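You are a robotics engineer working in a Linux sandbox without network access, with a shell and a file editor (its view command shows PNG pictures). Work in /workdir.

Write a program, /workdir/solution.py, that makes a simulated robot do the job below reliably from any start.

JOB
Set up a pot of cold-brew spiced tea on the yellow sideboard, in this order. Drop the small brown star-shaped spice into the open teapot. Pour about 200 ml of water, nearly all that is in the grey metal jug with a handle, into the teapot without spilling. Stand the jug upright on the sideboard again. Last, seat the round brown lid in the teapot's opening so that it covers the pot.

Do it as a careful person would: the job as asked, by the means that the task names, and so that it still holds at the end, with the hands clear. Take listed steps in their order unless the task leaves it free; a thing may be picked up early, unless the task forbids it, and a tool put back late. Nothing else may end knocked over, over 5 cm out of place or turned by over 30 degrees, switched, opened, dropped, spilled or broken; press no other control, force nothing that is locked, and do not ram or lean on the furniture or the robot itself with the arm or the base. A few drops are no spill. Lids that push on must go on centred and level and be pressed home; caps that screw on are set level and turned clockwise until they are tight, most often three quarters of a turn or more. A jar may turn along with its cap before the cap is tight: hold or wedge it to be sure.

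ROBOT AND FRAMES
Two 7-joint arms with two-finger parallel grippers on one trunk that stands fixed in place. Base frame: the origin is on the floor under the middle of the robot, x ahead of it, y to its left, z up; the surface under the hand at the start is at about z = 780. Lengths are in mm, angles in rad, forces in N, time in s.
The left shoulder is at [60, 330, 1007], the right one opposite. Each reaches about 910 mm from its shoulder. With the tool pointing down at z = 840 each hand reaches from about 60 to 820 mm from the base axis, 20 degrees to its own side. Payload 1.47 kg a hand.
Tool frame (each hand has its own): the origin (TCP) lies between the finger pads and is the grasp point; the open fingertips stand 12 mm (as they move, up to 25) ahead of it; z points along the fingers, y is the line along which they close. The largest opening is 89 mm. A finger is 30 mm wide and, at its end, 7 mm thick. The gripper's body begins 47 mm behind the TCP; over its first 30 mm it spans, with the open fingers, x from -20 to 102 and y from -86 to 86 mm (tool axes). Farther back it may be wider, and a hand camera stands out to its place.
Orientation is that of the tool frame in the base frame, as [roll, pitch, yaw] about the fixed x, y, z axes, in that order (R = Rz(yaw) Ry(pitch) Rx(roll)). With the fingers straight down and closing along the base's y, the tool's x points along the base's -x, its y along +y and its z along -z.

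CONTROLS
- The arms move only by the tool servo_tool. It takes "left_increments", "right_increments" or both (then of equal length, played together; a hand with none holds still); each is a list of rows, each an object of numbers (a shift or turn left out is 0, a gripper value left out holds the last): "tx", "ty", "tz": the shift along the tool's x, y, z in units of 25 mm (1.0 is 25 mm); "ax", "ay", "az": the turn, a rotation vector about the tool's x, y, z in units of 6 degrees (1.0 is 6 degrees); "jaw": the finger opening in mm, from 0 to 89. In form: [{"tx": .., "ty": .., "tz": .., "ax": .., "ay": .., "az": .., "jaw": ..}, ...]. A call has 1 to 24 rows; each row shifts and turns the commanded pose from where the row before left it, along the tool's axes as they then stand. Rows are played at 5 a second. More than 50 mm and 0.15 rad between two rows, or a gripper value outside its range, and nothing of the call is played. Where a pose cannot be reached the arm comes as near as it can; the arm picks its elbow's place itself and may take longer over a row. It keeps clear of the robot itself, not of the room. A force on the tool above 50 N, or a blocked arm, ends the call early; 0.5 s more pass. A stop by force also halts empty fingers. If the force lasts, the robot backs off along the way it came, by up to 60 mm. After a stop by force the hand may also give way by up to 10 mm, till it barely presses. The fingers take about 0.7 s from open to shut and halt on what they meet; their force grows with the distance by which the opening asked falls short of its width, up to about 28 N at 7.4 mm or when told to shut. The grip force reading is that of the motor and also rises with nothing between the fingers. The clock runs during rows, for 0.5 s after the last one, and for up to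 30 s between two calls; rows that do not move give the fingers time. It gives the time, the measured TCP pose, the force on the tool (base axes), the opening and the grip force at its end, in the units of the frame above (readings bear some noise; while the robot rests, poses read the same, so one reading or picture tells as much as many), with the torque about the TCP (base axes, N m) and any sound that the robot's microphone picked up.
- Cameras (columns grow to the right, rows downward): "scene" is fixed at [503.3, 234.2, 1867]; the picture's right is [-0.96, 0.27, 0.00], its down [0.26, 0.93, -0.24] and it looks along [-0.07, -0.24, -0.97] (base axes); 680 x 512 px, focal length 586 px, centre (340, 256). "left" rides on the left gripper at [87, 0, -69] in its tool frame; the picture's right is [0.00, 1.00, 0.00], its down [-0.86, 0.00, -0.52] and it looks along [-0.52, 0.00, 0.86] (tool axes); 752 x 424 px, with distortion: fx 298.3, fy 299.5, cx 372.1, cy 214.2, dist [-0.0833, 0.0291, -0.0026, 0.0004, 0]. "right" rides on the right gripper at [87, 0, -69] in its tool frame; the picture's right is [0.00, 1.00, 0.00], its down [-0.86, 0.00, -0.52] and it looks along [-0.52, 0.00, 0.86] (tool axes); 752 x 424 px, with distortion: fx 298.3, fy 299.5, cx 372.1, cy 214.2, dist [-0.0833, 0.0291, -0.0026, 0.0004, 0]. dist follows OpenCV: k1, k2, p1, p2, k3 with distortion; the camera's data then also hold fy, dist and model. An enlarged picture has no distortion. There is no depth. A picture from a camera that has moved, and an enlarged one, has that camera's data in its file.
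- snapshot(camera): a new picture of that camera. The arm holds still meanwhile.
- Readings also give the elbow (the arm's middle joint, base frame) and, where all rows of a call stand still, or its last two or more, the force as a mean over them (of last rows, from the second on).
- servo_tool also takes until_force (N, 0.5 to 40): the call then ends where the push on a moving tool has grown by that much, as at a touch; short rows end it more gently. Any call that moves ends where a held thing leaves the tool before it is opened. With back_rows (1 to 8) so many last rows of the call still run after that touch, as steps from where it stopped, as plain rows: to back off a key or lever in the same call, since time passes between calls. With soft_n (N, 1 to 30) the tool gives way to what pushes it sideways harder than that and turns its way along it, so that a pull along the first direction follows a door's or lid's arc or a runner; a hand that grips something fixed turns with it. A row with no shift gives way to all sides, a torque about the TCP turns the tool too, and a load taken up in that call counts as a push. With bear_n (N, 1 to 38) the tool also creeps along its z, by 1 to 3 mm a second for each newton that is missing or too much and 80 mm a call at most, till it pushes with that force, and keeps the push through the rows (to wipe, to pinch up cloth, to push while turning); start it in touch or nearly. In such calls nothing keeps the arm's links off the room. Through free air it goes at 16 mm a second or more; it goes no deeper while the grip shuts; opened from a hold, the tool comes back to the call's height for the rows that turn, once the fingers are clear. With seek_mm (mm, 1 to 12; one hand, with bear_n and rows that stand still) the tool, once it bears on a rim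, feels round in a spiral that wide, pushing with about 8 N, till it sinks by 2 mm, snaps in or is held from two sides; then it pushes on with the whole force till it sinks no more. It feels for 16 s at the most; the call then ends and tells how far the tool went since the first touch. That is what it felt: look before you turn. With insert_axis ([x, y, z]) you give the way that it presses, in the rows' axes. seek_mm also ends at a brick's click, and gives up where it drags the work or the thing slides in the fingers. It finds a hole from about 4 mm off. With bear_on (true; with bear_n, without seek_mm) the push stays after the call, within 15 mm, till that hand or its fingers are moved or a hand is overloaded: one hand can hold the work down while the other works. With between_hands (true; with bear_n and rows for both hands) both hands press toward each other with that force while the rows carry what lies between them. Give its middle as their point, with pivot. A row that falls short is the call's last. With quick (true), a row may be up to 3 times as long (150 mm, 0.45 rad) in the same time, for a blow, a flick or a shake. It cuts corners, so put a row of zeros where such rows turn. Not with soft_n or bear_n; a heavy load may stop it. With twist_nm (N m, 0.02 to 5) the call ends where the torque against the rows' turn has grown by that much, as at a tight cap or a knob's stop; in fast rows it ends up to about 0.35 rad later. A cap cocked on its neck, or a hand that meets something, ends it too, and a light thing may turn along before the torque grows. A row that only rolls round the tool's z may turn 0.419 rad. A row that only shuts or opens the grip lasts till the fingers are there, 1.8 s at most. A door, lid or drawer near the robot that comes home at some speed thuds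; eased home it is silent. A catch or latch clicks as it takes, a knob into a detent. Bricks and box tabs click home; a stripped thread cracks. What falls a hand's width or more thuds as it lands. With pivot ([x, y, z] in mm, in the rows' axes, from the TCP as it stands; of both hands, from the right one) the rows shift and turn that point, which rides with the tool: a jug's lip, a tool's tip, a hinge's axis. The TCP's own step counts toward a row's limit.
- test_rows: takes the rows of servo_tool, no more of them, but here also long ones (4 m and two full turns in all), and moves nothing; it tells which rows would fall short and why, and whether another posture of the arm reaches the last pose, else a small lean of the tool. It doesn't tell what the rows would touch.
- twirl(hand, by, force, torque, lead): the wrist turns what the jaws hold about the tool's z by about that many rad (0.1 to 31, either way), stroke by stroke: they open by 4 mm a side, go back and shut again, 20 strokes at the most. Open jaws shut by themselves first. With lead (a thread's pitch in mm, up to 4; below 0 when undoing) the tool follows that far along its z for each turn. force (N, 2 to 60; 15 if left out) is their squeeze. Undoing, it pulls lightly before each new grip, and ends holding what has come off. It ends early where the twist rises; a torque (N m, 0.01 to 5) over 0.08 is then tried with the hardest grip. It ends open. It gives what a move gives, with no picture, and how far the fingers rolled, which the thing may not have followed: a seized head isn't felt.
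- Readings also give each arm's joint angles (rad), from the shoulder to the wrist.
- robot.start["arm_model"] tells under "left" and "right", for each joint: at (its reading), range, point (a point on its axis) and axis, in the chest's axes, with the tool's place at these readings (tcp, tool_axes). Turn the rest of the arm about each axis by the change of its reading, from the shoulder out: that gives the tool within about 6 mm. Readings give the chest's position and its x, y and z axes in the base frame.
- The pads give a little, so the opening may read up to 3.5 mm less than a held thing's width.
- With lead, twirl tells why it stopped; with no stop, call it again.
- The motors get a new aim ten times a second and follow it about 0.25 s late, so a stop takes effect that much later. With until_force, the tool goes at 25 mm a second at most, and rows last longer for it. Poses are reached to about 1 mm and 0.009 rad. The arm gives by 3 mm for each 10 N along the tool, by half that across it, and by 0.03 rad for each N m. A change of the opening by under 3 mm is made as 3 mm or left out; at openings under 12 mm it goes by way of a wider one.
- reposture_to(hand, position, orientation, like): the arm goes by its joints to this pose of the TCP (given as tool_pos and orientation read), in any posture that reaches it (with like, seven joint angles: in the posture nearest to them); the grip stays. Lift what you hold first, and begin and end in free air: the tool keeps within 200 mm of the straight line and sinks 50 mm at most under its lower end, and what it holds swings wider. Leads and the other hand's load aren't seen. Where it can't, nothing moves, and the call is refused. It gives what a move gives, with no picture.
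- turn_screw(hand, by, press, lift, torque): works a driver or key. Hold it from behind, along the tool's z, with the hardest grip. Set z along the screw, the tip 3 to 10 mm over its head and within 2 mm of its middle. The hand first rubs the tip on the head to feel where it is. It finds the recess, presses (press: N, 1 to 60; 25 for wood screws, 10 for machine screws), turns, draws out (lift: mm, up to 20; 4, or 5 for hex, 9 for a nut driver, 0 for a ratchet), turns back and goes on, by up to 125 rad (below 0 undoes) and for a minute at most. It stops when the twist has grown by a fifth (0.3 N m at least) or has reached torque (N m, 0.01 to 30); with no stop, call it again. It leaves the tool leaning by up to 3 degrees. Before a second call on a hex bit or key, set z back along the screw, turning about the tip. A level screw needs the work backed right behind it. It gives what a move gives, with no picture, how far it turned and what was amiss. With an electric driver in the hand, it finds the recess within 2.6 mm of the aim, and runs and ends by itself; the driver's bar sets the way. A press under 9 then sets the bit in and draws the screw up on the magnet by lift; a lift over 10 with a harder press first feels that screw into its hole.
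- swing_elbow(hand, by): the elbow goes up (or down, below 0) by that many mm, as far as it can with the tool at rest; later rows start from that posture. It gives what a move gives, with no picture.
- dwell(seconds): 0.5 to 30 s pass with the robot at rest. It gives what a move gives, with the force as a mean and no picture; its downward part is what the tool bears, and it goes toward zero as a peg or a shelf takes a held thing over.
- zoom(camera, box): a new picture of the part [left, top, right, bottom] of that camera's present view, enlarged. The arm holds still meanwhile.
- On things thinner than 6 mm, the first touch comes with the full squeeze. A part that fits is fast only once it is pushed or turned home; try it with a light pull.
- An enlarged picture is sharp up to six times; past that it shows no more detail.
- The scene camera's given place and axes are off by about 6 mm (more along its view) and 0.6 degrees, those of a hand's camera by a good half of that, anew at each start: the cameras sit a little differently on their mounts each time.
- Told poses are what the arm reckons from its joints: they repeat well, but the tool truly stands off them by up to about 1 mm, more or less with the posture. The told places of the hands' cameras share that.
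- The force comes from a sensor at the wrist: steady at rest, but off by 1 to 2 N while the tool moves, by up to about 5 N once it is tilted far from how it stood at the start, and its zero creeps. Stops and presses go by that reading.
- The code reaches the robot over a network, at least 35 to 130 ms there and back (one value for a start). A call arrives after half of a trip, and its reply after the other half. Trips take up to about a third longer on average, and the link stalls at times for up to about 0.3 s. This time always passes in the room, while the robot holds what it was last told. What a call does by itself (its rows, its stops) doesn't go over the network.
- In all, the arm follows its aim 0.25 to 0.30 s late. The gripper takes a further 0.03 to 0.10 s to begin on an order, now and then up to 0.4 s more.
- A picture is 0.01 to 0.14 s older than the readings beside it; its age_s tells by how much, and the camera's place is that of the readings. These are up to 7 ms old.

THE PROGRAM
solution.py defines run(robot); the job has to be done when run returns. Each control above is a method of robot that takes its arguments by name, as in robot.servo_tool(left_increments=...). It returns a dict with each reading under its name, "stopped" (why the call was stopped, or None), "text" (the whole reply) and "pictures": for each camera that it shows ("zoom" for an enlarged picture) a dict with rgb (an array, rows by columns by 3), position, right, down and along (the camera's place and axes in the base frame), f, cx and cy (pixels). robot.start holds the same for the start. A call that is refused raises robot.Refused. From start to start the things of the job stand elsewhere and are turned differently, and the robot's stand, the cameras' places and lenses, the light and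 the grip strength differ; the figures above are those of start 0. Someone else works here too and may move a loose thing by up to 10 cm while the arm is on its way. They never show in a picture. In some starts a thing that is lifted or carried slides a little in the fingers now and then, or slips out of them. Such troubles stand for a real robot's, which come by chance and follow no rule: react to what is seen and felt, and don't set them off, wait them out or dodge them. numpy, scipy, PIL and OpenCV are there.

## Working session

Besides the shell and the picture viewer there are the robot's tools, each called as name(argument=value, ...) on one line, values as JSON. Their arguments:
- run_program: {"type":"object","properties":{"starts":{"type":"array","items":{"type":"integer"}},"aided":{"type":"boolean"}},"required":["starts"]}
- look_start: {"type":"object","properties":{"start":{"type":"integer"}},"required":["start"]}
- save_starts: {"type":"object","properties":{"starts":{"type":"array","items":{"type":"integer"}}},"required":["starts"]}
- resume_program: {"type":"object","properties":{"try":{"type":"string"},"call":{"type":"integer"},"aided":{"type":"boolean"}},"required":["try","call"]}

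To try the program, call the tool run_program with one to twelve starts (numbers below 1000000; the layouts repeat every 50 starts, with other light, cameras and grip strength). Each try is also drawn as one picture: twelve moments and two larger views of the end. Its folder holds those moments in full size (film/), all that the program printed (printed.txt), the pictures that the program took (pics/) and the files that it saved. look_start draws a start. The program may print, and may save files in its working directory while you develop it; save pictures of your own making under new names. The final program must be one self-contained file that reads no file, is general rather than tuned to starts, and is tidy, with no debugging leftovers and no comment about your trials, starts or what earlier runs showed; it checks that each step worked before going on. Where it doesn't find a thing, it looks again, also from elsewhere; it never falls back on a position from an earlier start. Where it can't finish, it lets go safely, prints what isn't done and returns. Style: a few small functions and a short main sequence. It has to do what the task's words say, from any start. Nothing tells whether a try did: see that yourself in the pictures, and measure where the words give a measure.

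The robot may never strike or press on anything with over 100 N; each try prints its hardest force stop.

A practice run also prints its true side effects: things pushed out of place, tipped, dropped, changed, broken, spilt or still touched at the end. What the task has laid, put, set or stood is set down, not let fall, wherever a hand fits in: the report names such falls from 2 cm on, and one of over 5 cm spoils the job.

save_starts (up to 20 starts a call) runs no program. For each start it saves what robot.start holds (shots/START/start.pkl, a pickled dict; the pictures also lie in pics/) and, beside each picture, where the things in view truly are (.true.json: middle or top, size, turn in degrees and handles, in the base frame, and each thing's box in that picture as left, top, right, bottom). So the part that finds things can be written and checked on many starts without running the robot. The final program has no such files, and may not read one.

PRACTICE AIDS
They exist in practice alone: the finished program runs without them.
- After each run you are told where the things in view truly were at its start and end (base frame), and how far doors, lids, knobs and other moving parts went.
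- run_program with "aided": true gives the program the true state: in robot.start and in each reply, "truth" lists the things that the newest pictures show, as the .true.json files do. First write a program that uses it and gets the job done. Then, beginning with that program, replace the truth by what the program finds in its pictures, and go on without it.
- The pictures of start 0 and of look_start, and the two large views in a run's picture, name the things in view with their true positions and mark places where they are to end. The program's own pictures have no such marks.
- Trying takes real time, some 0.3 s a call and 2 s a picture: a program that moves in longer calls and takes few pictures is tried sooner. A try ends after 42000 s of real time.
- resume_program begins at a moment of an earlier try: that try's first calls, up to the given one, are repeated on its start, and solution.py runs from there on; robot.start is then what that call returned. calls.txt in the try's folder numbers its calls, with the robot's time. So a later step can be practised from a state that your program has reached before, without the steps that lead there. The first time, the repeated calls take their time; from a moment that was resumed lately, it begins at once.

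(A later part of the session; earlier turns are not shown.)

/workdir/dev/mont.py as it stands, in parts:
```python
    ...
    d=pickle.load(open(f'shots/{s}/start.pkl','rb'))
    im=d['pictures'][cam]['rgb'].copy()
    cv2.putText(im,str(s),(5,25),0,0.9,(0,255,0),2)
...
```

View /tmp/m1.png

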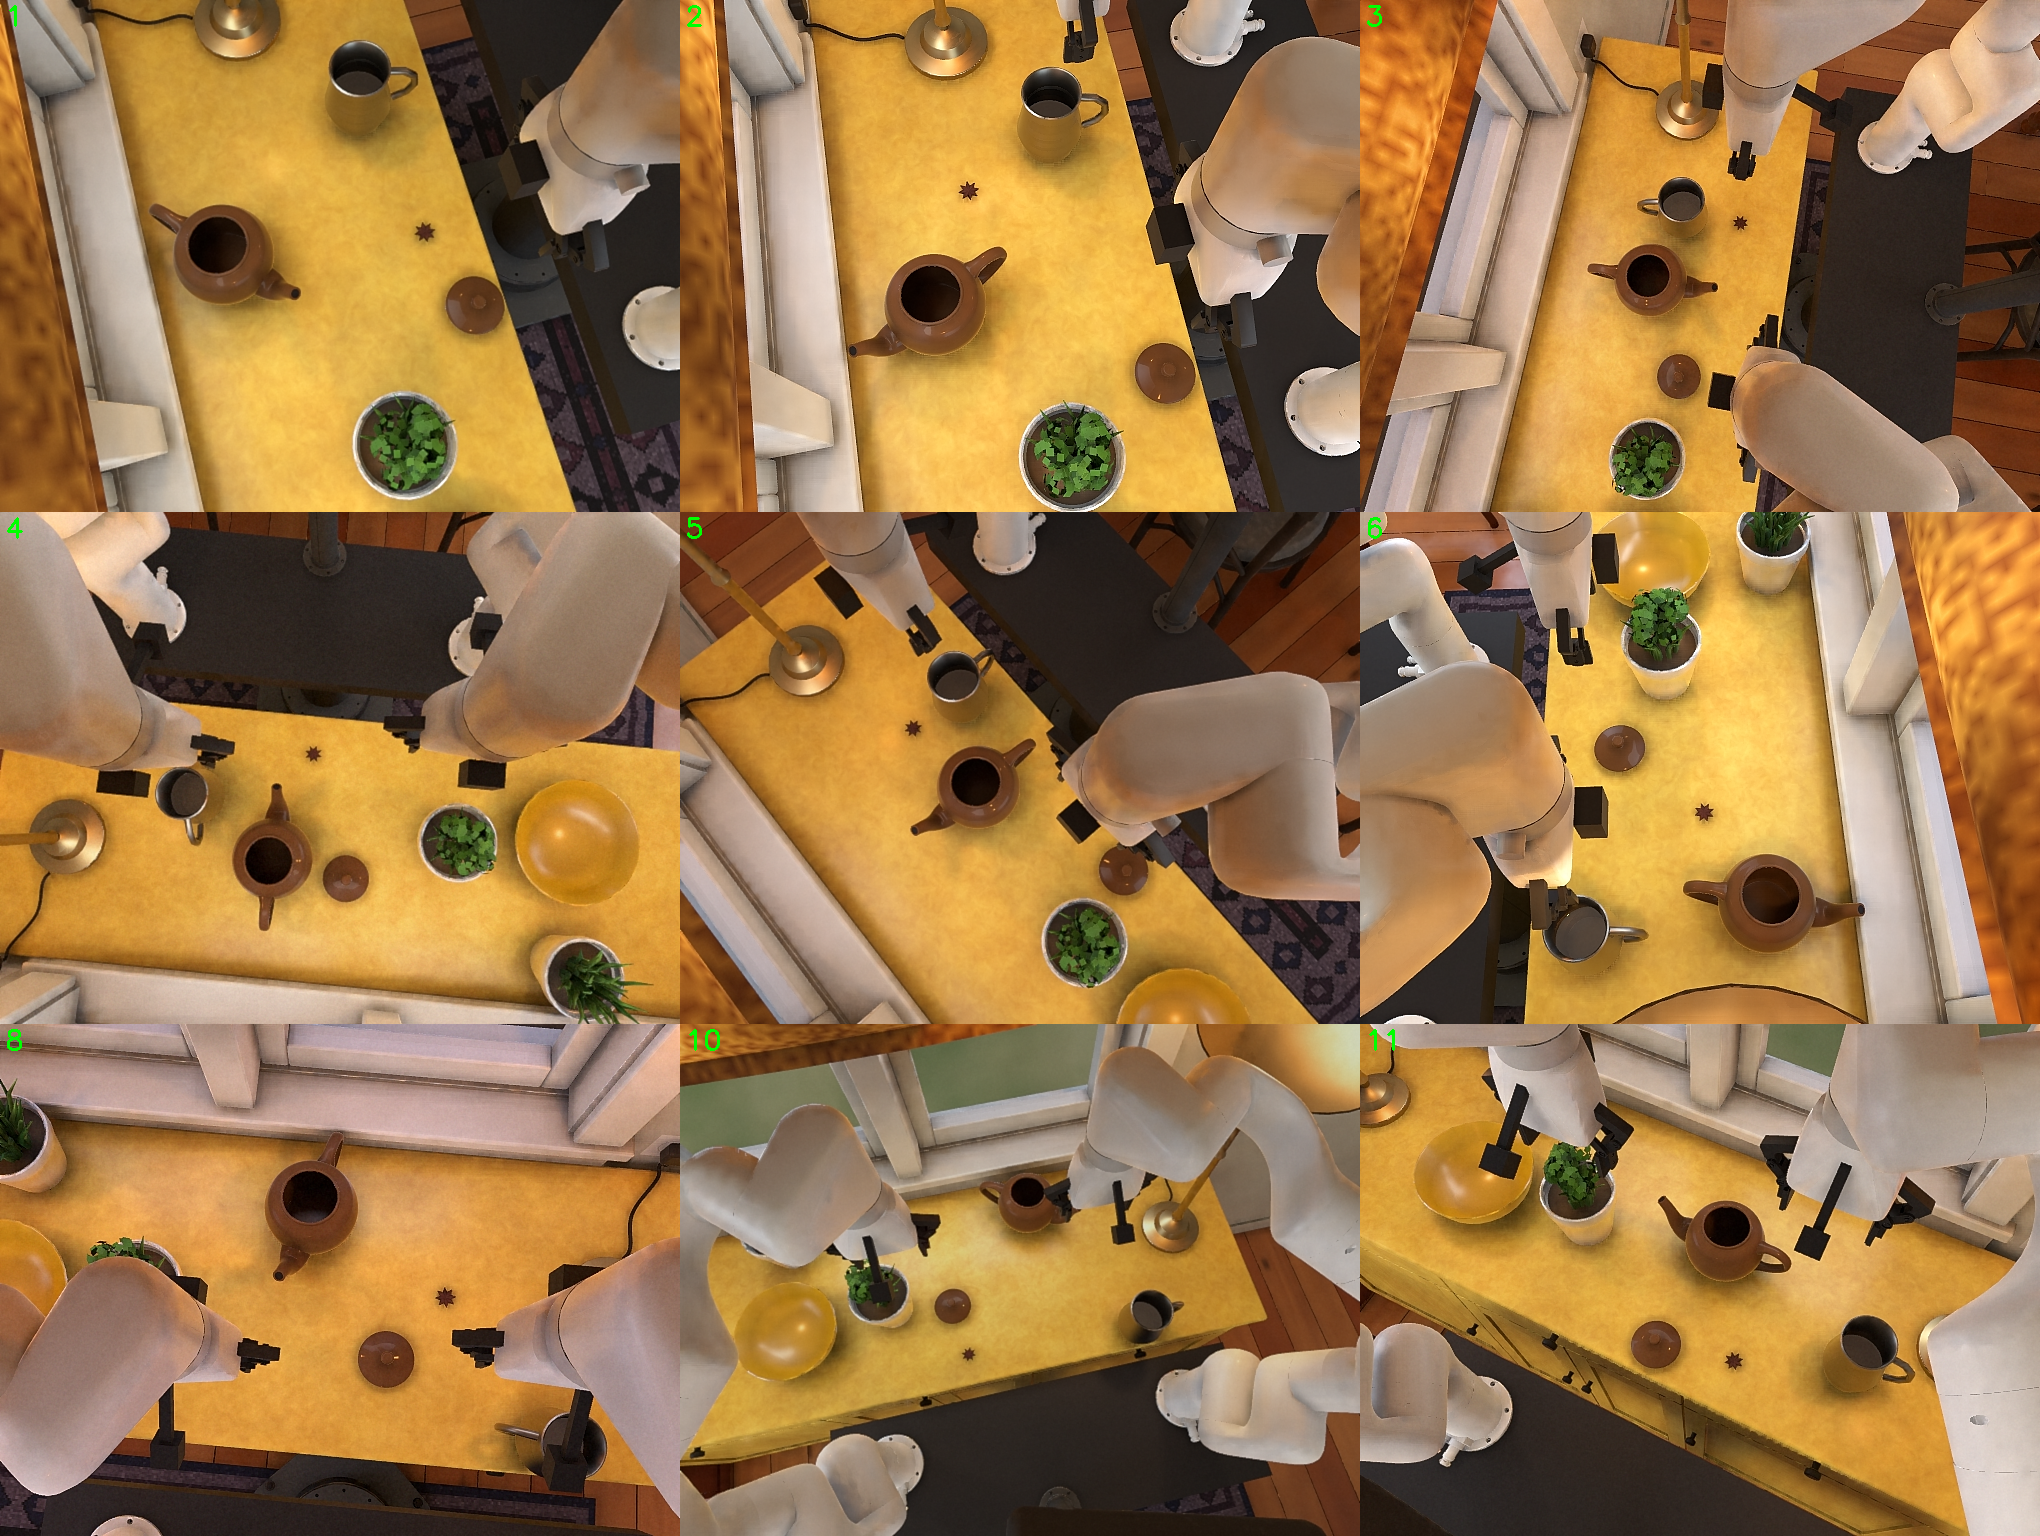

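View /tmp/m2.png

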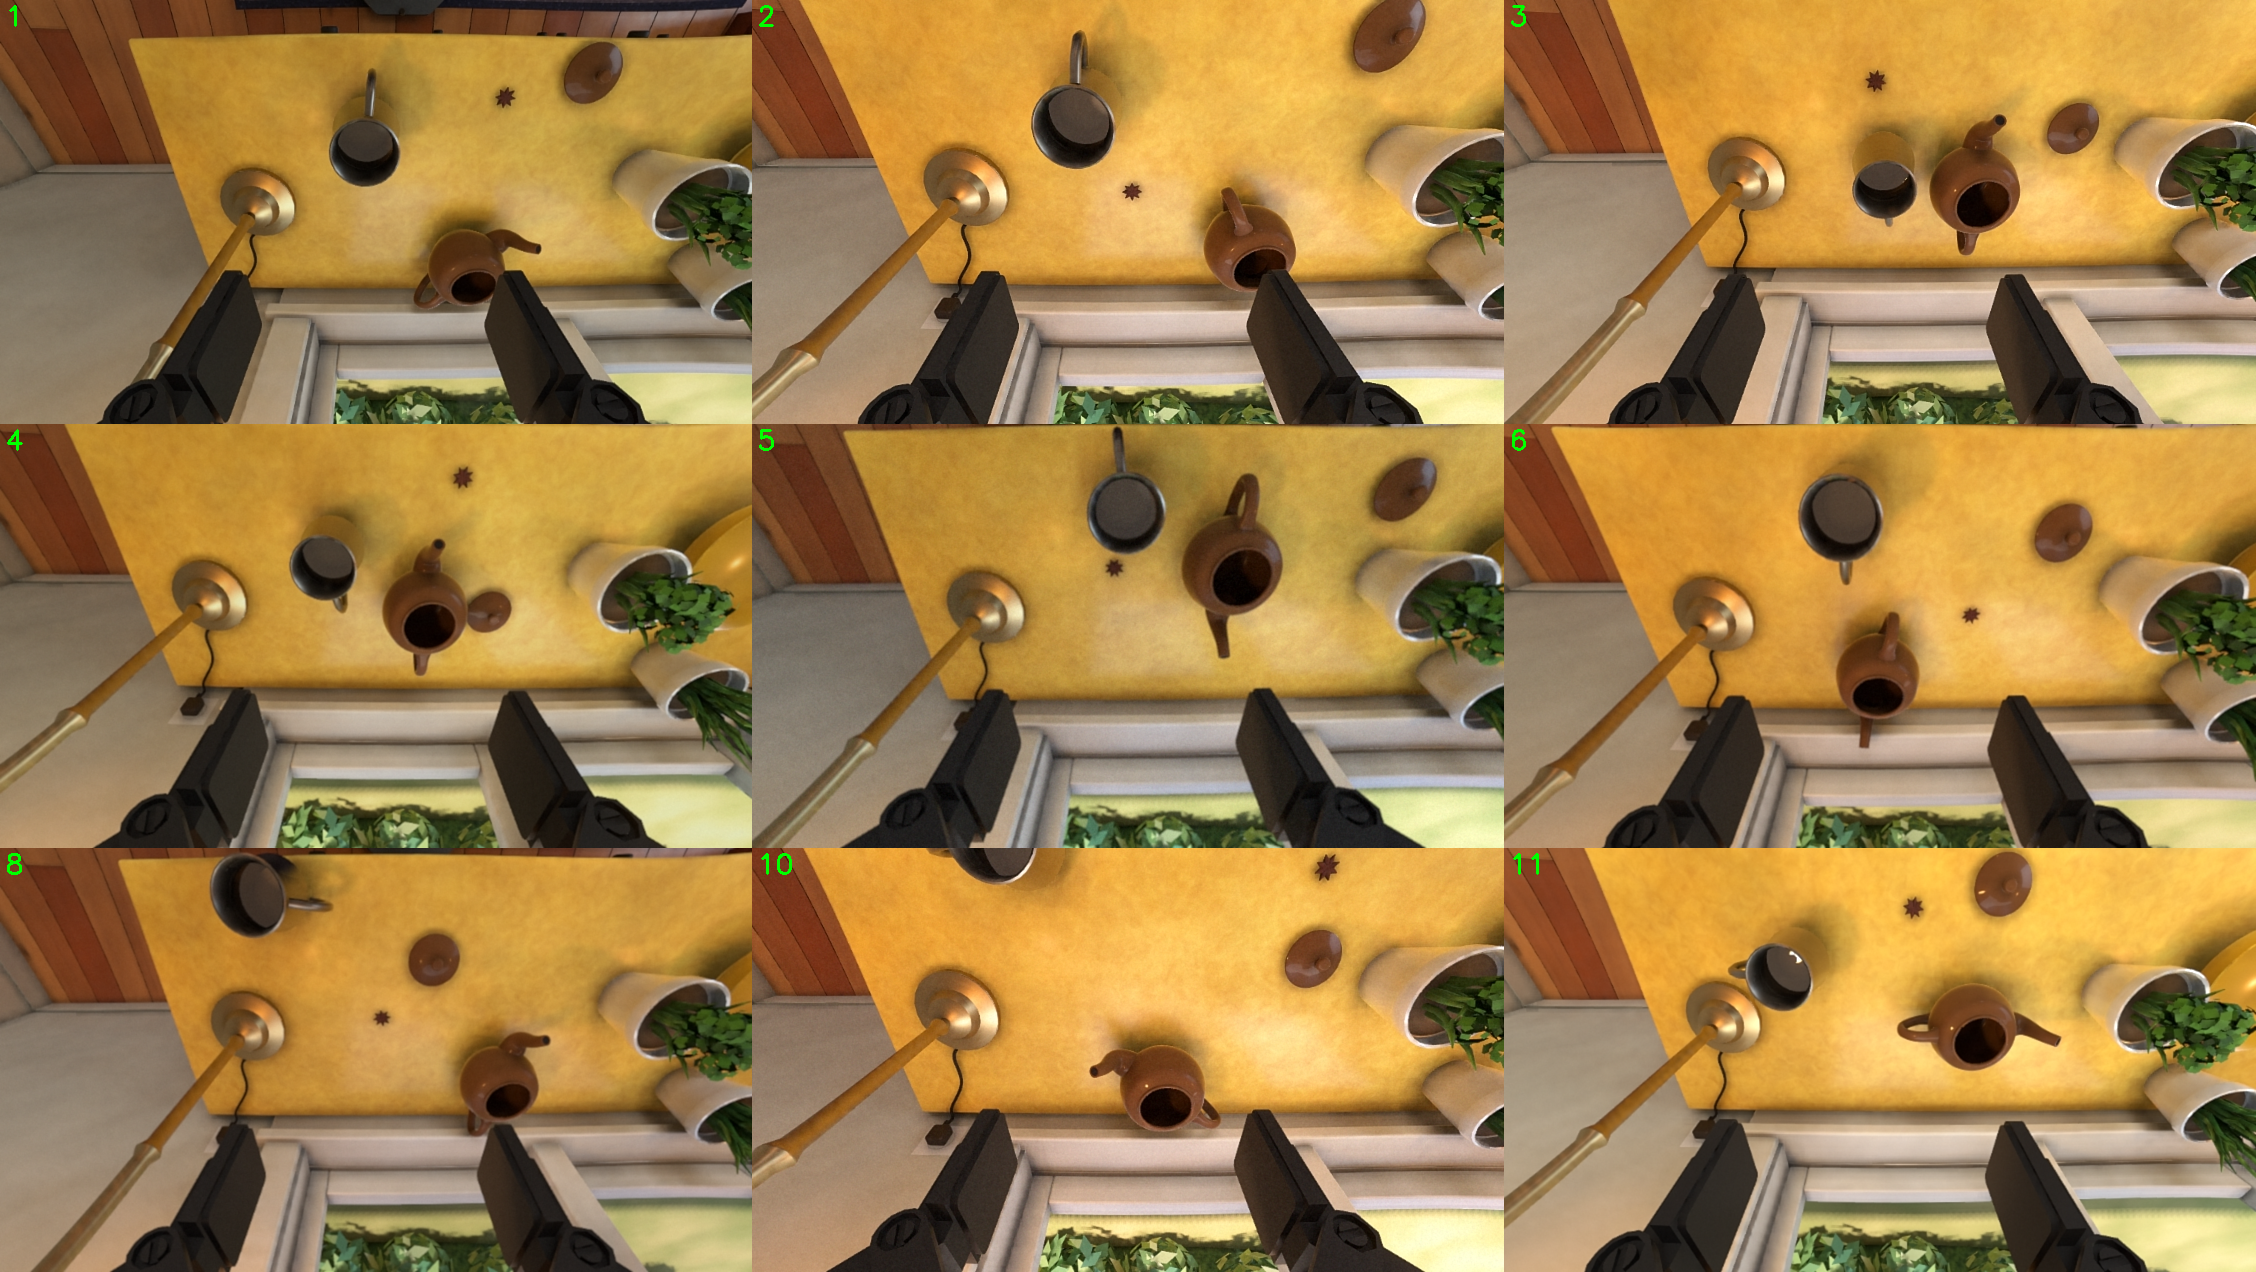

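```bash
cd /workdir; cat > dev/lib0.py <<'E'
import numpy as np, pickle, cv2
from scipy.spatial.transform import Rotation as Rot
from PIL import Image
np.set_printoptions(precision=1,suppress=True,linewidth=160)
def frame(azim,dip,camera_up=True):
    """tool pointing along azimuth azim (deg), dip deg below level; camera on the upper side"""
    a,d=np.radians(azim),np.radians(dip)
    z=np.array([np.cos(a)*np.cos(d),np.sin(a)*np.cos(d),-np.sin(d)])
    x=np.array([np.cos(a)*np.sin(d),np.sin(a)*np.sin(d),np.cos(d)])
    if not camera_up: x=-x
    return np.column_stack([x,np.cross(z,x),z])
class Arm:
    def __init__(s,robot,hand):
        s.r=robot; s.h=hand; s.last=robot.start
    def pose(s):
        return np.array(s.last[s.h+'_tool_pos']),Rot.from_euler('xyz',s.last[s.h+'_orientation']).as_matrix()
    def q(s): return np.array(s.last[s.h+'_joint angles'])
    def rows(s,poses,mm=40,rad=0.13):
        p,R=s.pose(); out=[]
        for P,Q in poses:
            P=np.array(P,float); rv=Rot.from_matrix(R.T@Q).as_rotvec()
            n=int(max(1,np.ceil(np.linalg.norm(P-p)/mm),np.ceil(np.linalg.norm(rv)/rad)))
            for i in range(n):
                Ri=R@Rot.from_rotvec(rv*i/n).as_matrix()
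                t=Ri.T@(P-p)/n/25; a=np.degrees(rv/n)/6
                out.append(dict(zip(('tx','ty','tz','ax','ay','az'),map(float,[*t,*a]))))
            p,R=P,Q
        return out
    def play(s,rows,**k):
        for i in range(0,len(rows),24):
            s.last=s.r.servo_tool(**{s.h+'_increments':rows[i:i+24]},**k)
            if s.last['stopped']: print('STOPPED',s.last['stopped']); break
        return s.last
    def go(s,p,R=None,mm=40,rad=0.13,**k):
        if R is None: R=s.pose()[1]
        s.play(s.rows([(p,R)],mm,rad),**k)
        P,Q=s.pose(); print(s.h,'go',np.array(p),'err',P-p,np.degrees(Rot.from_matrix(Q@R.T).as_rotvec()),'q',np.degrees(s.q()),'F',s.last[s.h+'_contact_force'],'t',s.last['t'])
        return s.last
    def jaw(s,w): return s.play([{'jaw':w}])
    def rep(s,p,R,like=None):
        k={} if like is None else {'like':[float(v) for v in like]}
        s.last=s.r.reposture_to(hand=s.h,position=[float(v) for v in p],orientation=[float(v) for v in Rot.from_matrix(R).as_euler('xyz')],**k)
        P,Q=s.pose(); print(s.h,'rep',np.array(p),'err',P-p,'q',np.degrees(s.q()),'t',s.last['t'],s.last['stopped'])
def project(pic,P):
    P=np.atleast_2d(P)-pic['position']; z=P@pic['along']; x=P@pic['right']/z; y=P@pic['down']/z
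    if pic.get('dist') is not None:
        k1,k2,p1,p2,k3=pic['dist']; r=x*x+y*y; g=1+k1*r+k2*r*r+k3*r**3
        x,y=x*g+2*p1*x*y+p2*(r+2*x*x),y*g+p1*(r+2*y*y)+2*p2*x*y
    return np.stack([pic['cx']+pic['f']*x,pic['cy']+pic.get('fy',pic['f'])*y],-1)
def zoom_on(robot,cam,P,size,name):
    pic=robot.snapshot(camera=cam)['pictures'][cam]
    u=project(pic,P)[0]; h=pic['f']*size/2/((np.array(P)-pic['position'])@pic['along'])
    H,W=pic['rgb'].shape[:2]
    box=[int(max(0,u[0]-h)),int(max(0,u[1]-h)),int(min(W,u[0]+h)),int(min(H,u[1]+h))]
    z=robot.zoom(camera=cam,box=box)['pictures']['zoom']
    pickle.dump(z,open(name+'.pkl','wb')); Image.fromarray(z['rgb']).save(name+'.png'); Image.fromarray(pic['rgb']).save(name+'_full.png')
    print(name,box,z['rgb'].shape,{k:v for k,v in z.items() if k!='rgb'})
    return z
E
cat dev/lib0.py > solution.py; cat >> solution.py <<'E'
def run(robot):
    print(robot.start.keys()); print(robot.start.get('truth'))
    R=Arm(robot,'right'); L=Arm(robot,'left')
    L.go([250,420,1200])
    R.rep([330,-200,1150],frame(30,60))
    R.go([330,-200,1000],frame(60,10))
    print(R.last['text']); print(R.last['pictures'].keys())
    R.go([310,-240,860],frame(45,-3))
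    zoom_on(robot,'right',[450,-100,850],220,'z1')
E
python3 - <<'E'
import json
for s in (14,):
    print(json.load(open(f'/workdir/shots/{s}/pics/000_scene.true.json')))
E
```

```text
{'time_s': 0.0, 'things': [{'name': 'star anise', 'centre': [297.0, 235.0, 784.0], 'size': [32.0, 32.0, 8.0], 'yaw': -29.0, 'tilt': 0, 'foot_top_z': [780.0, 788.0], 'box': [318, 225, 331, 238]}, {'name': 'teapot', 'centre': [506.0, 70.0, 839.0], 'size': [253.0, 140.0, 119.0], 'yaw': 0.0, 'tilt': 0, 'foot_top_z': [780.0, 899.0], 'handles': [[627.0, 70.0, 848.0]], 'box': [299, 308, 398, 394]}, {'name': 'pewter jug', 'centre': [485.0, -99.0, 850.0], 'size': [143.0, 96.0, 141.0], 'yaw': -98.0, 'tilt': 0, 'foot_top_z': [780.0, 921.0], 'box': [259, 375, 320, 436]}, {'name': 'yellow sideboard top', 'top': [505.0, 355.0, 780.0], 'size': [1580.0, 420.0], 'yaw': -90.0}, {'name': 'teapot lid', 'centre': [553.0, 235.0, 800.0], 'size': [86.0, 86.0, 40.0], 'yaw': -152.0, 'tilt': 0, 'foot_top_z': [780.0, 820.0], 'handles': [[553.0, 235.0, 816.0]], 'box': [393, 285, 432, 325]}, {'name': 'parsley plant', 'centre': [450.0, 380.0, 889.0], 'size': [130.0, 130.0, 218.0], 'yaw': -90.0, 'tilt': 0, 'foot_top_z': [780.0, 998.0], 'box': [394, 183, 463, 248]}, {'name': 'right buffet lamp', 'centre': [510.0, -320.0, 1180.0], 'size': [270.0, 257.0, 800.0], 'yaw': 180.0, 'tilt': 0, 'foot_top_z': [780.0, 1580.0], 'box': [195, 459, 263, 512]}]}
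```

```bash
cd /workdir; cat dev/lib0.py > solution.py; cat >> solution.py <<'E'
def run(robot):
    print(robot.start.keys()); print(robot.start.get('truth'))
    R=Arm(robot,'right'); L=Arm(robot,'left')
    R.go([250,-330,1160])
    L.go([400,-40,1100],frame(-40,50,False))
    L.go([390,-50,905],frame(-50,31,False))
    print(L.last['text']); print(L.last['pictures'].keys())
    zoom_on(robot,'left',[525,-196,850],190,'jug_side')
    L.go([390,-50,1000],frame(-50,45,False))
    zoom_on(robot,'left',[525,-196,850],190,'jug_obl')
    L.go([450,90,1000],frame(-20,45,False))
    L.go([450,90,925],frame(-20,31,False))
    zoom_on(robot,'left',[623,34,840],230,'pot_side')
    L.go([470,60,1100],frame(0,90,False))
    L.go([500,-170,1080],frame(0,90,False))
    zoom_on(robot,'left',[525,-196,900],170,'jug_top')
    L.go([620,34,1080],frame(0,90,False))
    zoom_on(robot,'left',[623,34,890],150,'pot_top')
    L.go([380,142,1000],frame(0,90,False))
    L.go([424,142,900],frame(0,90,False))
    zoom_on(robot,'left',[337,142,800],110,'lid_top')
    L.go([424,-101,1000],frame(0,90,False))
    L.go([400,-101,900],frame(0,90,False))
    zoom_on(robot,'left',[339,-101,784],60,'star_top')
    L.go([400,0,1100],frame(0,90,False))
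    L.go([400,250,1150],frame(0,90,False))
    R.go([330,-100,1100],frame(70,50,False))
    R.go([335,0,880],frame(90,40,False))
    zoom_on(robot,'right',[337,142,800],110,'lid_side')
    R.go([335,-100,1100],frame(90,40,False))
    L.go([350,200,1020],frame(0,90,False))
    zoom_on(robot,'right',[335,200,1130],330,'grip_side')
    L.go([350,200,1020],frame(-90,90,False))
    zoom_on(robot,'right',[350,200,1130],330,'grip_front')
    L.jaw(20);L.play([{}]*3)
    zoom_on(robot,'right',[350,200,1130],330,'grip_front20')
E
```

```text
(no output)
```

run_program(starts=[12], aided=true)

```text
start 12: the program ran to its end; ended at 52 s after 44 calls; force stops 0; side effects: none; picture: runs/003_start12/film.png
truly, at the start (base frame, mm): star anise middle [339.0, -101.0, 784.0], turned 118.0 degrees; teapot middle [623.0, 34.0, 839.0], turned 14.0 degrees; pewter jug middle [539.0, -193.0, 850.0], turned 8.0 degrees; yellow sideboard top top [555.0, 255.0, 780.0], turned -90.0 degrees; teapot lid middle [337.0, 142.0, 800.0], turned 17.0 degrees; parsley plant middle [500.0, 280.0, 889.0], turned -90.0 degrees; right buffet lamp middle [560.0, -420.0, 1180.0], turned 180.0 degrees
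truly, at the end (base frame, mm): star anise middle [339.0, -101.0, 784.0], turned 118.0 degrees; teapot middle [623.0, 34.0, 839.0], turned 14.0 degrees; pewter jug middle [539.0, -193.0, 850.0], turned 8.0 degrees; yellow sideboard top top [555.0, 255.0, 780.0], turned -90.0 degrees; teapot lid middle [337.0, 142.0, 800.0], turned 17.0 degrees; parsley plant middle [500.0, 280.0, 889.0], turned -90.0 degrees; yellow sideboard linen drawer middle [462.0, 255.0, 664.0], slid to 0.0 (shut 0.0, open 323.0); fruit bowl middle [480.0, 500.0, 816.0], turned -90.0 degrees; right buffet lamp middle [560.0, -420.0, 1180.0], turned 180.0 degrees
truly, parts that move: yellow sideboard ring drawer slides from 0 (shut) to 323 (open) mm: 0 at the start, 0 to 0 on the way, 0 at the end; yellow sideboard linen drawer slides from 0 (shut) to 323 (open) mm: 0 at the start, 0 to 0 on the way, 0 at the end
r [0.  0.2 0.1] [-0.1  0.1  0. ] q [  33.6   18.2   19.4   89.2   -6.1   73.5 -126.2] F [0.1, -0.1, -0.2] t 27.9
left go [ 400 -101  900] err [ 0.2 -0.2  0.2] [-0.2  0.  -0.1] q [  33.9   19.6   19.9  104.3   -7.6   57.3 -123.2] F [-0.3, -0.2, -0.4] t 29.3
star_top [322, 34, 426, 138] (421, 752, 3) {'position': array([ 313.9, -101.4,  969.8]), 'right': array([-0.,  1., -0.]), 'down': array([0.9, 0. , 0.5]), 'along': array([ 0.5, -0. , -0.9]), 'f': 1163.1, 'cx': 368.6, 'cy': 717.4, 'age_s': 0.046}
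left go [ 400    0 1100] err [-1.7  0.3  0.7] [-0.1 -0.2 -0. ] q [  25.9   -1.1   18.1   96.2    0.3   84.5 -135.9] F [-0.4, 0.0, -0.2] t 31.7
left go [ 400  250 1150] err [-0.5 -1.3  0.6] [ 0.1 -0.1  0.1] q [  18.4  -22.7   -3.5  108.9   -1.5   93.6 -164.9] F [-0.1, 0.0, 0.2] t 34.5
right go [ 330 -100 1100] err [ 0.2 -0.3  0.4] [-0.4  0.2  0.1] q [ 103.1  -82.4  -42.2  145.4  -50.8   68.9 -170.5] F [0.1, 1.0, 0.3] t 38.1
right go [335   0 880] err [ -3.2 -30.6  74.3] [-3.1  0.8 -7.2] q [ 115.4 -115.8  -73.8  155.3  -90.2   73.4 -175.3] F [-0.1, 2.7, 0.4] t 39.8
lid_side [332, 85, 440, 193] (421, 752, 3) {'position': array([ 317.8, -138.6,  938.7]), 'right': array([-1. ,  0.1,  0. ]), 'down': array([0. , 0.2, 1. ]), 'along': array([ 0.1,  1. , -0.2]), 'f': 1145.8, 'cx': 321.6, 'cy': 501.7, 'age_s': 0.048}
right go [ 335 -100 1100] err [  -3.3   61.6 -125.5] [-3.4  0.7 -6.7] q [ 116.8 -115.4  -68.5  154.3  -86.    75.5 -175.2] F [-0.1, 2.3, 0.1] t 41.2
left go [ 350  200 1020] err [0.5 1.4 0.1] [ 0.1 -0.1  0.1] q [  21.8  -31.7    1.8  137.3    0.8   74.4 -156.8] F [-0.2, 0.0, -0.1] t 43.4
grip_side [233, 278, 559, 424] (421, 752, 3) {'position': array([ 318.4, -146.6,  959.2]), 'right': array([-1. ,  0.1,  0. ]), 'down': array([0. , 0.2, 1. ]), 'along': array([ 0.1,  1. , -0.2]), 'f': 650.2, 'cx': 319.9, 'cy': -71.7, 'age_s': 0.047}
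left go [ 350  200 1020] err [-0.1 -0.3  0.2] [0.3 0.2 0. ] q [ 139.4  -99.   -39.4  127.6  -61.2  134.8 -175.3] F [-0.3, -0.1, 0.1] t 48.0
grip_front [220, 278, 544, 424] (421, 752, 3) {'position': array([ 318.4, -146.7,  959.2]), 'right': array([-1. ,  0.1,  0. ]), 'down': array([0. , 0.2, 1. ]), 'along': array([ 0.1,  1. , -0.2]), 'f': 654.6, 'cx': 352.8, 'cy': -75.1, 'age_s': 0.053}
grip_front20 [220, 278, 544, 424] (421, 752, 3) {'position': array([ 318.4, -146.6,  959.2]), 'right': array([-1. ,  0.1,  0. ]), 'down': array([0. , 0.2, 1. ]), 'along': array([ 0.1,  1. , -0.2]), 'f': 654.6, 'cx': 352.8, 'cy': -75.1, 'age_s': 0.026}
```

```bash
cd /workdir/runs/003_start12; ls; head -c 5500 printed.txt | cut -c1-600 | grep -v '^\[{' ; python3 -c "
from PIL import Image
import numpy as np
n=['jug_side','jug_obl','pot_side','jug_top','pot_top','lid_top','star_top','lid_side','grip_side']
ims=[np.array(Image.open(a+'.png')) for a in n]
ims=[np.pad(i,((0,424-i.shape[0]),(0,752-i.shape[1]),(0,0))) for i in ims]
Image.fromarray(np.vstack([np.hstack(ims[i:i+3]) for i in range(0,9,3)])).save('/tmp/m.png')"
```

```text
calls.txt
film
film.png
grip_front.pkl
grip_front.png
grip_front20.pkl
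grip_front20.png
grip_front20_full.png
grip_front_full.png
grip_side.pkl
grip_side.png
grip_side_full.png
jug_obl.pkl
jug_obl.png
jug_obl_full.png
jug_side.pkl
jug_side.png
jug_side_full.png
jug_top.pkl
jug_top.png
jug_top_full.png
lid_side.pkl
lid_side.png
lid_side_full.png
lid_top.pkl
lid_top.png
lid_top_full.png
pics
pot_side.pkl
pot_side.png
pot_side_full.png
pot_top.pkl
pot_top.png
pot_top_full.png
printed.txt
solution.py
star_top.pkl
star_top.png
star_top_full.png
dict_keys(['stopped', 'text', 't', 'left_tool_pos', 'left_orientation', 'left_contact_force', 'left_wrist_torque', 'left_grip_width', 'left_gripper_force', 'left_joint angles', 'left_elbow', 'right_tool_pos', 'right_orientation', 'right_contact_force', 'right_wrist_torque', 'right_grip_width', 'right_gripper_force', 'right_joint angles', 'right_elbow', 'chest position', 'chest axes', 'truth', 'pictures', 'arm_model'])
right go [ 250 -330 1160] err [-0.1 -0.5 -0.9] [ 0.1 -0.2  0. ] q [  52.1  -58.1  -19.4  122.5  -17.8  112.8 -145.5] F [0.3, 0.5, -0.2] t 1.8
left go [ 400  -40 1100] err [-0.2  0.1  0.1] [0.2 0.1 0.1] q [  63.3  -22.2  -13.3  133.   -21.7   30.6 -155.9] F [0.0, -0.6, -0.1] t 4.2
left go [390 -50 905] err [ 0.6 -0.1 -1.3] [-0.3 -0.1 -0.2] q [ -76.   -22.8  116.9  155.9  -21.   -51.2 -152.2] F [0.1, 0.1, 0.0] t 6.7
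t: 6.7
left_tool_pos: [390.6, -50.1, 903.7]
left_orientation: [-3.138, 1.035, 2.269]
left_contact_force: [0.1, 0.1, 0.0]
left_wrist_torque: [0.03, 0.04, 0.02]
left_grip_width: 88.7
left_gripper_force: 0.1
left_joint angles: [-1.326, -0.398, 2.04, 2.721, -0.367, -0.894, -2.656]
left_elbow: [73.0, 187.0, 1267.8]
right_tool_pos: [250.1, -330.0, 1159.6]
right_orientation: [-3.141, 0.002, 3.14]
right_contact_force: [0.6, 0.5, -0.4]
right_wrist_torque: [-0.07, 0.09, 0.0]
right_grip_width: 88.7
right_gripper_force: 0.2
right_joint angles: [0.909, -1.011, -0.337, 2.136, -0.311, 1.97, -2.539]
right_elbow: [-62.0, -515.9, 1205.1]
left joints allow a turn about the tool's z of: [1.92, -6.109]
chest position: [0.1, 0.1, 1007.0]
chest axes: [[1.0, 0.0, 0.0], [0.0, 1.0, 0.0], [0.0, 0.0, 1.0]]
dict_keys([])
jug_side [288, 102, 476, 290] (421, 752, 3) {'position': array([323.6,  28.9, 865.1]), 'right': array([ 0.8,  0.6, -0. ]), 'down': array([-0.,  0.,  1.]), 'along': array([ 0.6, -0.8,  0. ]), 'f': 658.6, 'cx': 353.4, 'cy': 250.8, 'age_s': 0.047}
left go [ 390  -50 1000] err [ 0.  -0.4  0.6] [-0.1  0.1  0.1] q [ -48.9  -30.2   71.9  127.7 -100.6  -41.   -73.6] F [0.5, -0.1, -0.5] t 9.3
jug_obl [295, 74, 465, 245] (421, 752, 3) {'position': array([318.3,  33.5, 988.7]), 'right': array([ 0.8,  0.6, -0. ]), 'down': array([ 0.2, -0.2,  1. ]), 'along': array([ 0.6, -0.7, -0.2]), 'f': 723.2, 'cx': 356.3, 'cy': 345.2, 'age_s': 0.023}
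left go [ 450   90 1000] err [-0.2 -0.3  1.4] [0.2 0.  0.1] q [ -52.6  -42.2   59.   134.7 -106.5  -40.1  -54.6] F [0.2, -0.5, 0.1] t 11.7
left go [450  90 925] err [ 0.2  0.2 -0.6] [ 0.1 -0.3  0.1] q [ -57.2  -55.5   79.7  162.5  -37.5  -48.8 -104.3] F [0.2, 0.1, 0.1] t 13.1
pot_side [258, 44, 498, 284] (421, 752, 3) {'position': array([352.2, 125.3, 885.5]), 'right': array([0.3, 0.9, 0. ]), 'down': array([-0.,  0.,  1.]), 'along': array([ 0.9, -0.3,  0. ]), 'f': 510.1, 'cx': 365.5, 'cy': 298.9, 'age_s': 0.029}
left go [ 470   60 1100] err [ 0.1 -0.1  0.2] [-0.2 -0.1 -0.1] q [  26.     2.8    7.6   91.8   -0.3   85.2 -146.5] F [0.1, 0.0, 0.1] t 16.8
left go [ 500 -170 1080] err [-5.  32.3  1. ] [ 0.1  0.3 -0.1] q [  44.7   51.1   11.2   21.4   -8.9  108.  -131.1] F [0.0, 0.0, 0.0] t 18.8
jug_top [218, 90, 402, 274] (421, 752, 3) {'position': array([ 408.6, -138.1, 1151.3]), 'right': array([ 0.,  1., -0.]), 'down': array([ 0.9, -0. ,  0.5]), 'along': array([ 0.5, -0. , -0.9]), 'f': 665.4, 'cx': 519.5, 'cy': 283.7, 'age_s': 0.028}
left go [ 620   34 1080] err [-0.2  0.9  0.2] [-0.   0.  -0.1] q [  24.9   41.3    7.2   39.1   -4.8   99.8 -150.6] F [0.0, 0.2, -0.5] t 21.4
pot_top [289, 66, 455, 232] (421, 752, 3) {'position': array([ 533.1,   34.1, 1150.1]), 'right': array([-0.,  1., -0.]), 'down': array([0.9, 0. , 0.5]), 'along': array([ 0.5, -0. , -0.9]), 'f': 744.1, 'cx': 376.3, 'cy': 375.9, 'age_s': 0.043}
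left go [ 380  142 1000] err [-0.8 -0.2 -0.1] [-0.1 -0.4  0. ] q [  20.9  -20.9    8.5  132.1    3.2   68.2 -152.3] F [-0.3, -0.2, 0.1] t 24.1
left go [424 142 900] err [ 0.4 -0.3  0.4] [ 0.2  0.4 -0.1] q [  19.7   -6.1    7.5  135.2    1.    51.3 -153.5] F [0.0, -0.3, 0.2] t 25.3
lid_top [260, 0, 486, 149] (421, 752, 3) {'position': array([338. , 141. , 969.9]), 'right': array([0., 1., 0.]), 'down': array([ 0.9, -0. ,  0.5]), 'along': array([ 0.5,  0. , -0.9]), 'f': 800.5, 'cx': 373.7, 'cy': 595.2, 'age_s': 0.036}
left go [ 424 -101 1000] err [0.  0.2 0.1] [-0.1  0.1  0. ] q [  33.6   18.2   19.4   89.2   -6.1   73.5 -126.2] F [0.1, -0.1, -0.2] t 27.9
left go [ 400 -101  900] err [ 0.2 -0.2  0.2] [-0.2  0.  -0.1] q [  33.9   19.6   19.9  104.3   -7.6
```

View /tmp/m.png

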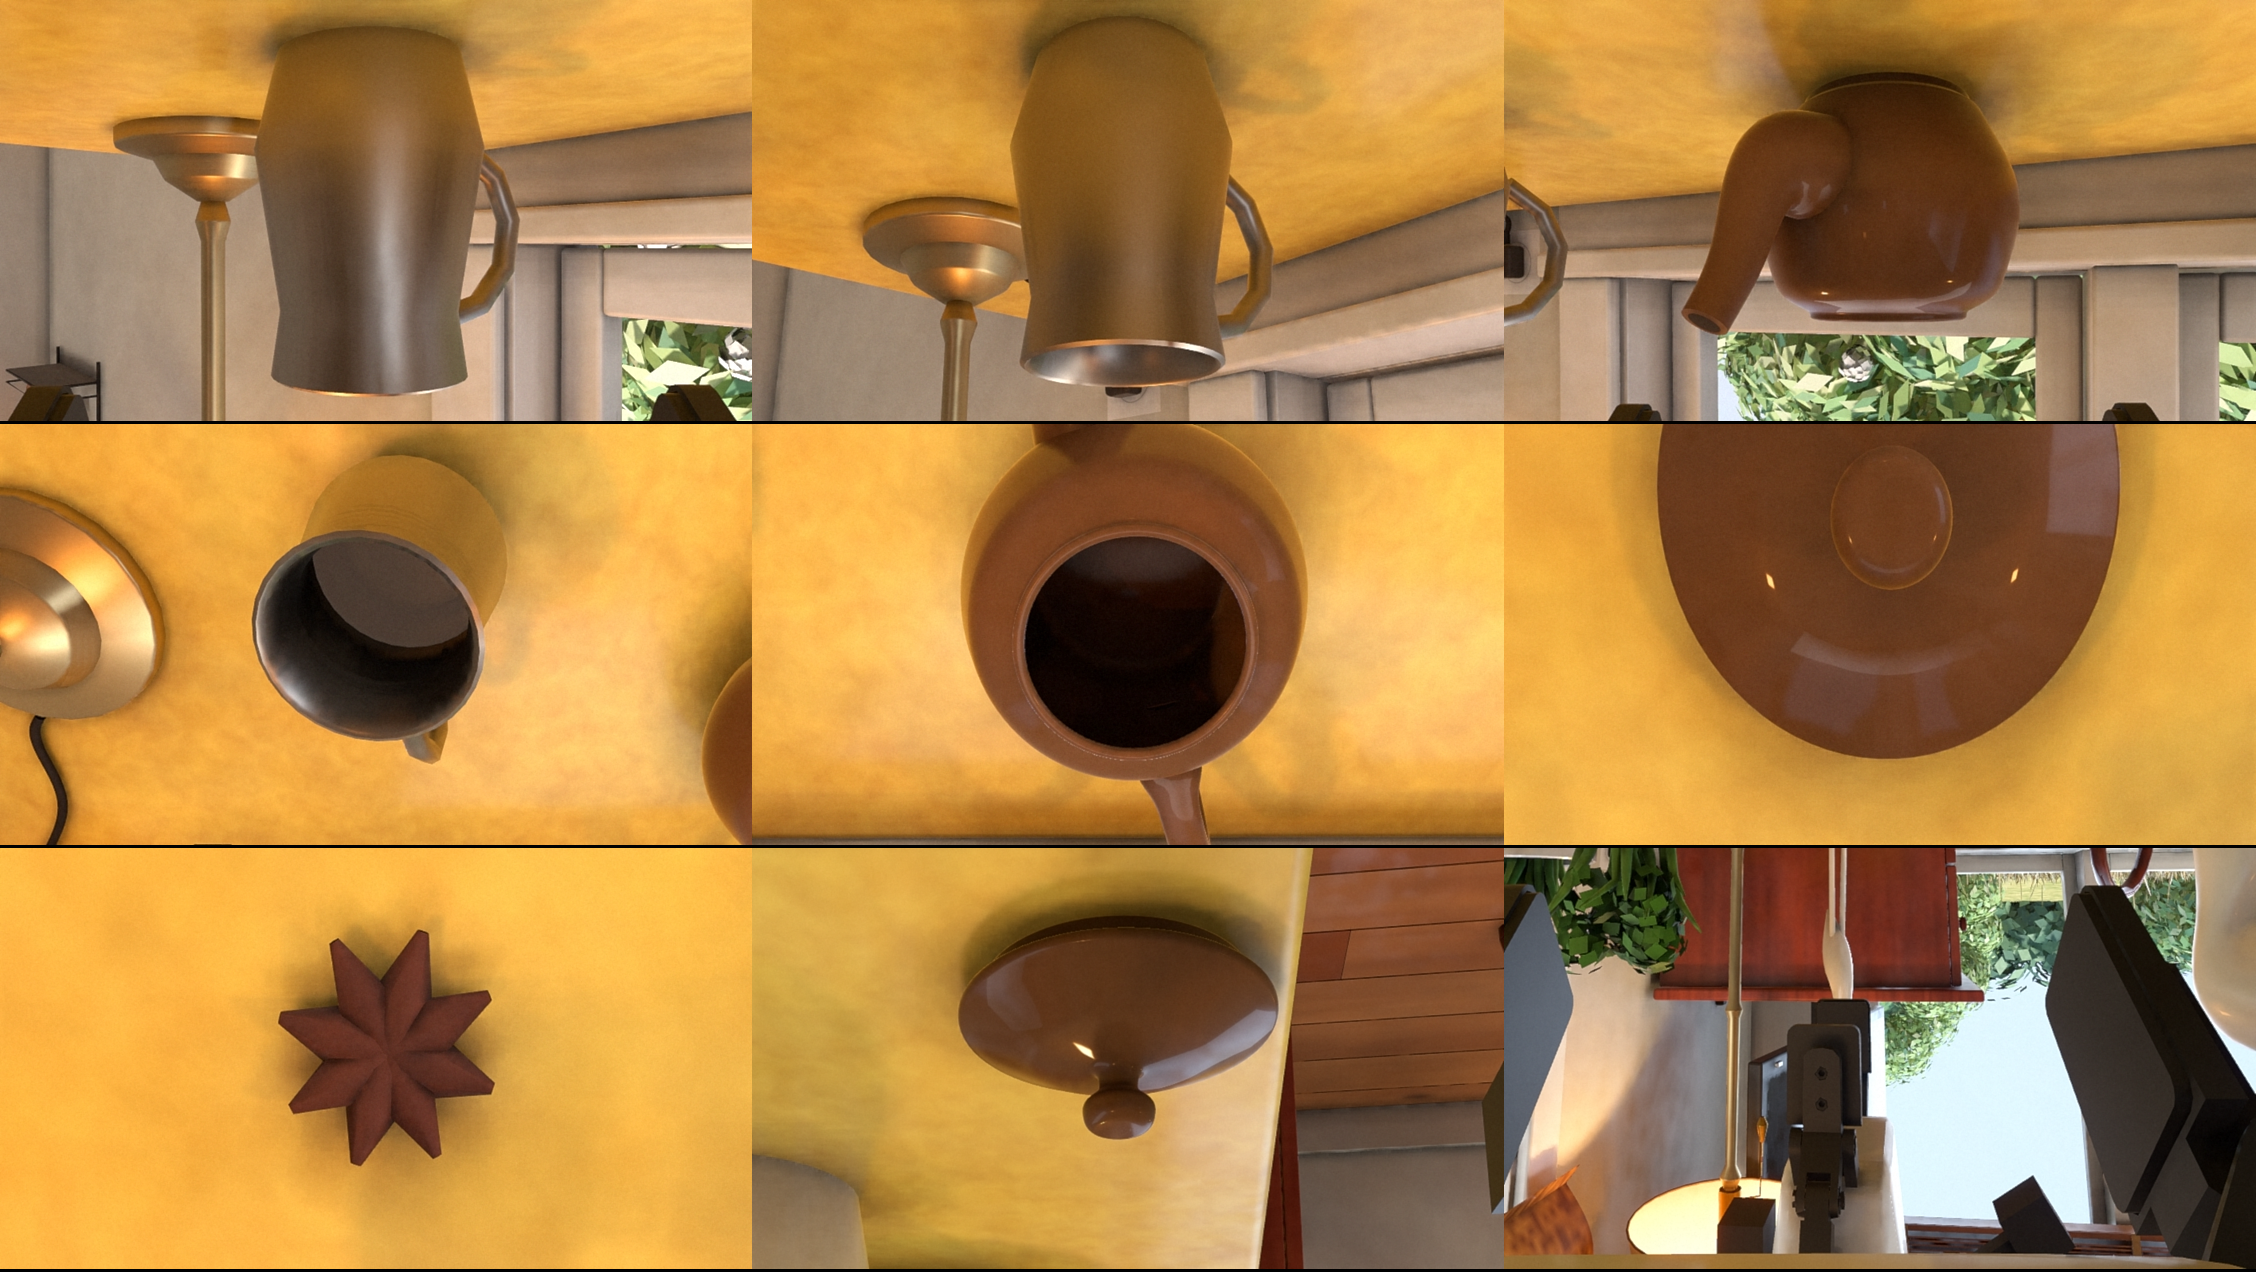

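```bash
cd /workdir/runs/003_start12; cat > /workdir/dev/ortho.py <<'E'
import sys; sys.path.insert(0,'/workdir/dev')
from lib0 import *
def side(pic,c,half=80,z0=770,z1=935,k=4):
    v=np.array([c[0],c[1],0])-pic['position']; v[2]=0; v/=np.linalg.norm(v); r=np.array([v[1],-v[0],0])
    U,Z=np.meshgrid(np.arange(-half,half,1/k),np.arange(z1,z0,-1/k))
    P=np.array([c[0],c[1],0])+U[...,None]*r+Z[...,None]*np.array([0,0,1])
    uv=project(pic,P.reshape(-1,3)).reshape(*U.shape,2).astype(np.float32)-0.5
    im=cv2.remap(pic['rgb'],uv[...,0],uv[...,1],cv2.INTER_LINEAR)
    for u in range(-half,half,10): cv2.line(im,((u+half)*k,0),((u+half)*k,im.shape[0]),(0,255,255) if u else (255,0,0),1); cv2.putText(im,str(u),((u+half)*k,12),0,0.4,(255,255,255))
    for z in range(780,z1,10): cv2.line(im,(0,(z1-z)*k),(im.shape[1],(z1-z)*k),(0,255,255),1); cv2.putText(im,str(z),(0,(z1-z)*k),0,0.4,(255,255,255))
    return im
E
python3 - <<'E'
import sys; sys.path.insert(0,'/workdir/dev')
from ortho import *
L=lambda n: pickle.load(open(n+'.pkl','rb'))
a=side(L('jug_side'),(515.7,-196.3)); b=side(L('pot_side'),(626.6,35),90); c=side(L('lid_side'),(337,142),50,770,852,8)
c=np.pad(c,((0,a.shape[0]-c.shape[0]),(0,0),(0,0)))
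Image.fromarray(np.hstack([a,b,c])).save('/tmp/m.png')
np.set_printoptions(precision=4)
for n in ['jug_side','pot_side']: print({k:v for k,v in L(n).items() if k!='rgb'})
E
cat pics/*left.json | head -c 400; cat calls.txt | head -12 | cut -c1-200
```

```text
{'position': array([323.6,  28.9, 865.1]), 'right': array([ 0.7678,  0.6407, -0.0016]), 'down': array([-0.0045,  0.0079,  1.    ]), 'along': array([ 0.6407, -0.7676,  0.0089]), 'f': 658.6, 'cx': 353.4, 'cy': 250.8, 'age_s': 0.047}
{'position': array([352.2, 125.3, 885.5]), 'right': array([0.3404, 0.9403, 0.0011]), 'down': array([-0.0066,  0.0012,  1.    ]), 'along': array([ 0.9403, -0.3404,  0.0066]), 'f': 510.1, 'cx': 365.5, 'cy': 298.9, 'age_s': 0.029}
{"position": [258.0, 185.2, 1280.6], "right": [-0.0009, 1.0, -0.0012], "down": [0.856, 0.0013, 0.5168], "along": [0.5168, -0.0006, -0.856], "f": 298.3, "cx": 372.1, "cy": 214.2, "fy": 299.5, "dist": [-0.0833, 0.0291, -0.0026, 0.0004, 0], "model": "radial", "age_s": 0.031}{"position": [323.5, 28.9, 864.9], "right": [0.7677, 0.6408, -0.0019], "down": [-0.0042, 0.0079, 1.0], "along": [0.6408, -0.76761 1.8 s servo_tool
2 4.2 s servo_tool
3 6.7 s servo_tool
4 6.8 s snapshot
5 6.9 s zoom
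6 9.3 s servo_tool
7 9.4 s snapshot
8 9.5 s zoom
9 11.7 s servo_tool
10 13.1 s servo_tool
11 13.1 s snapshot
12 13.2 s zoom
```

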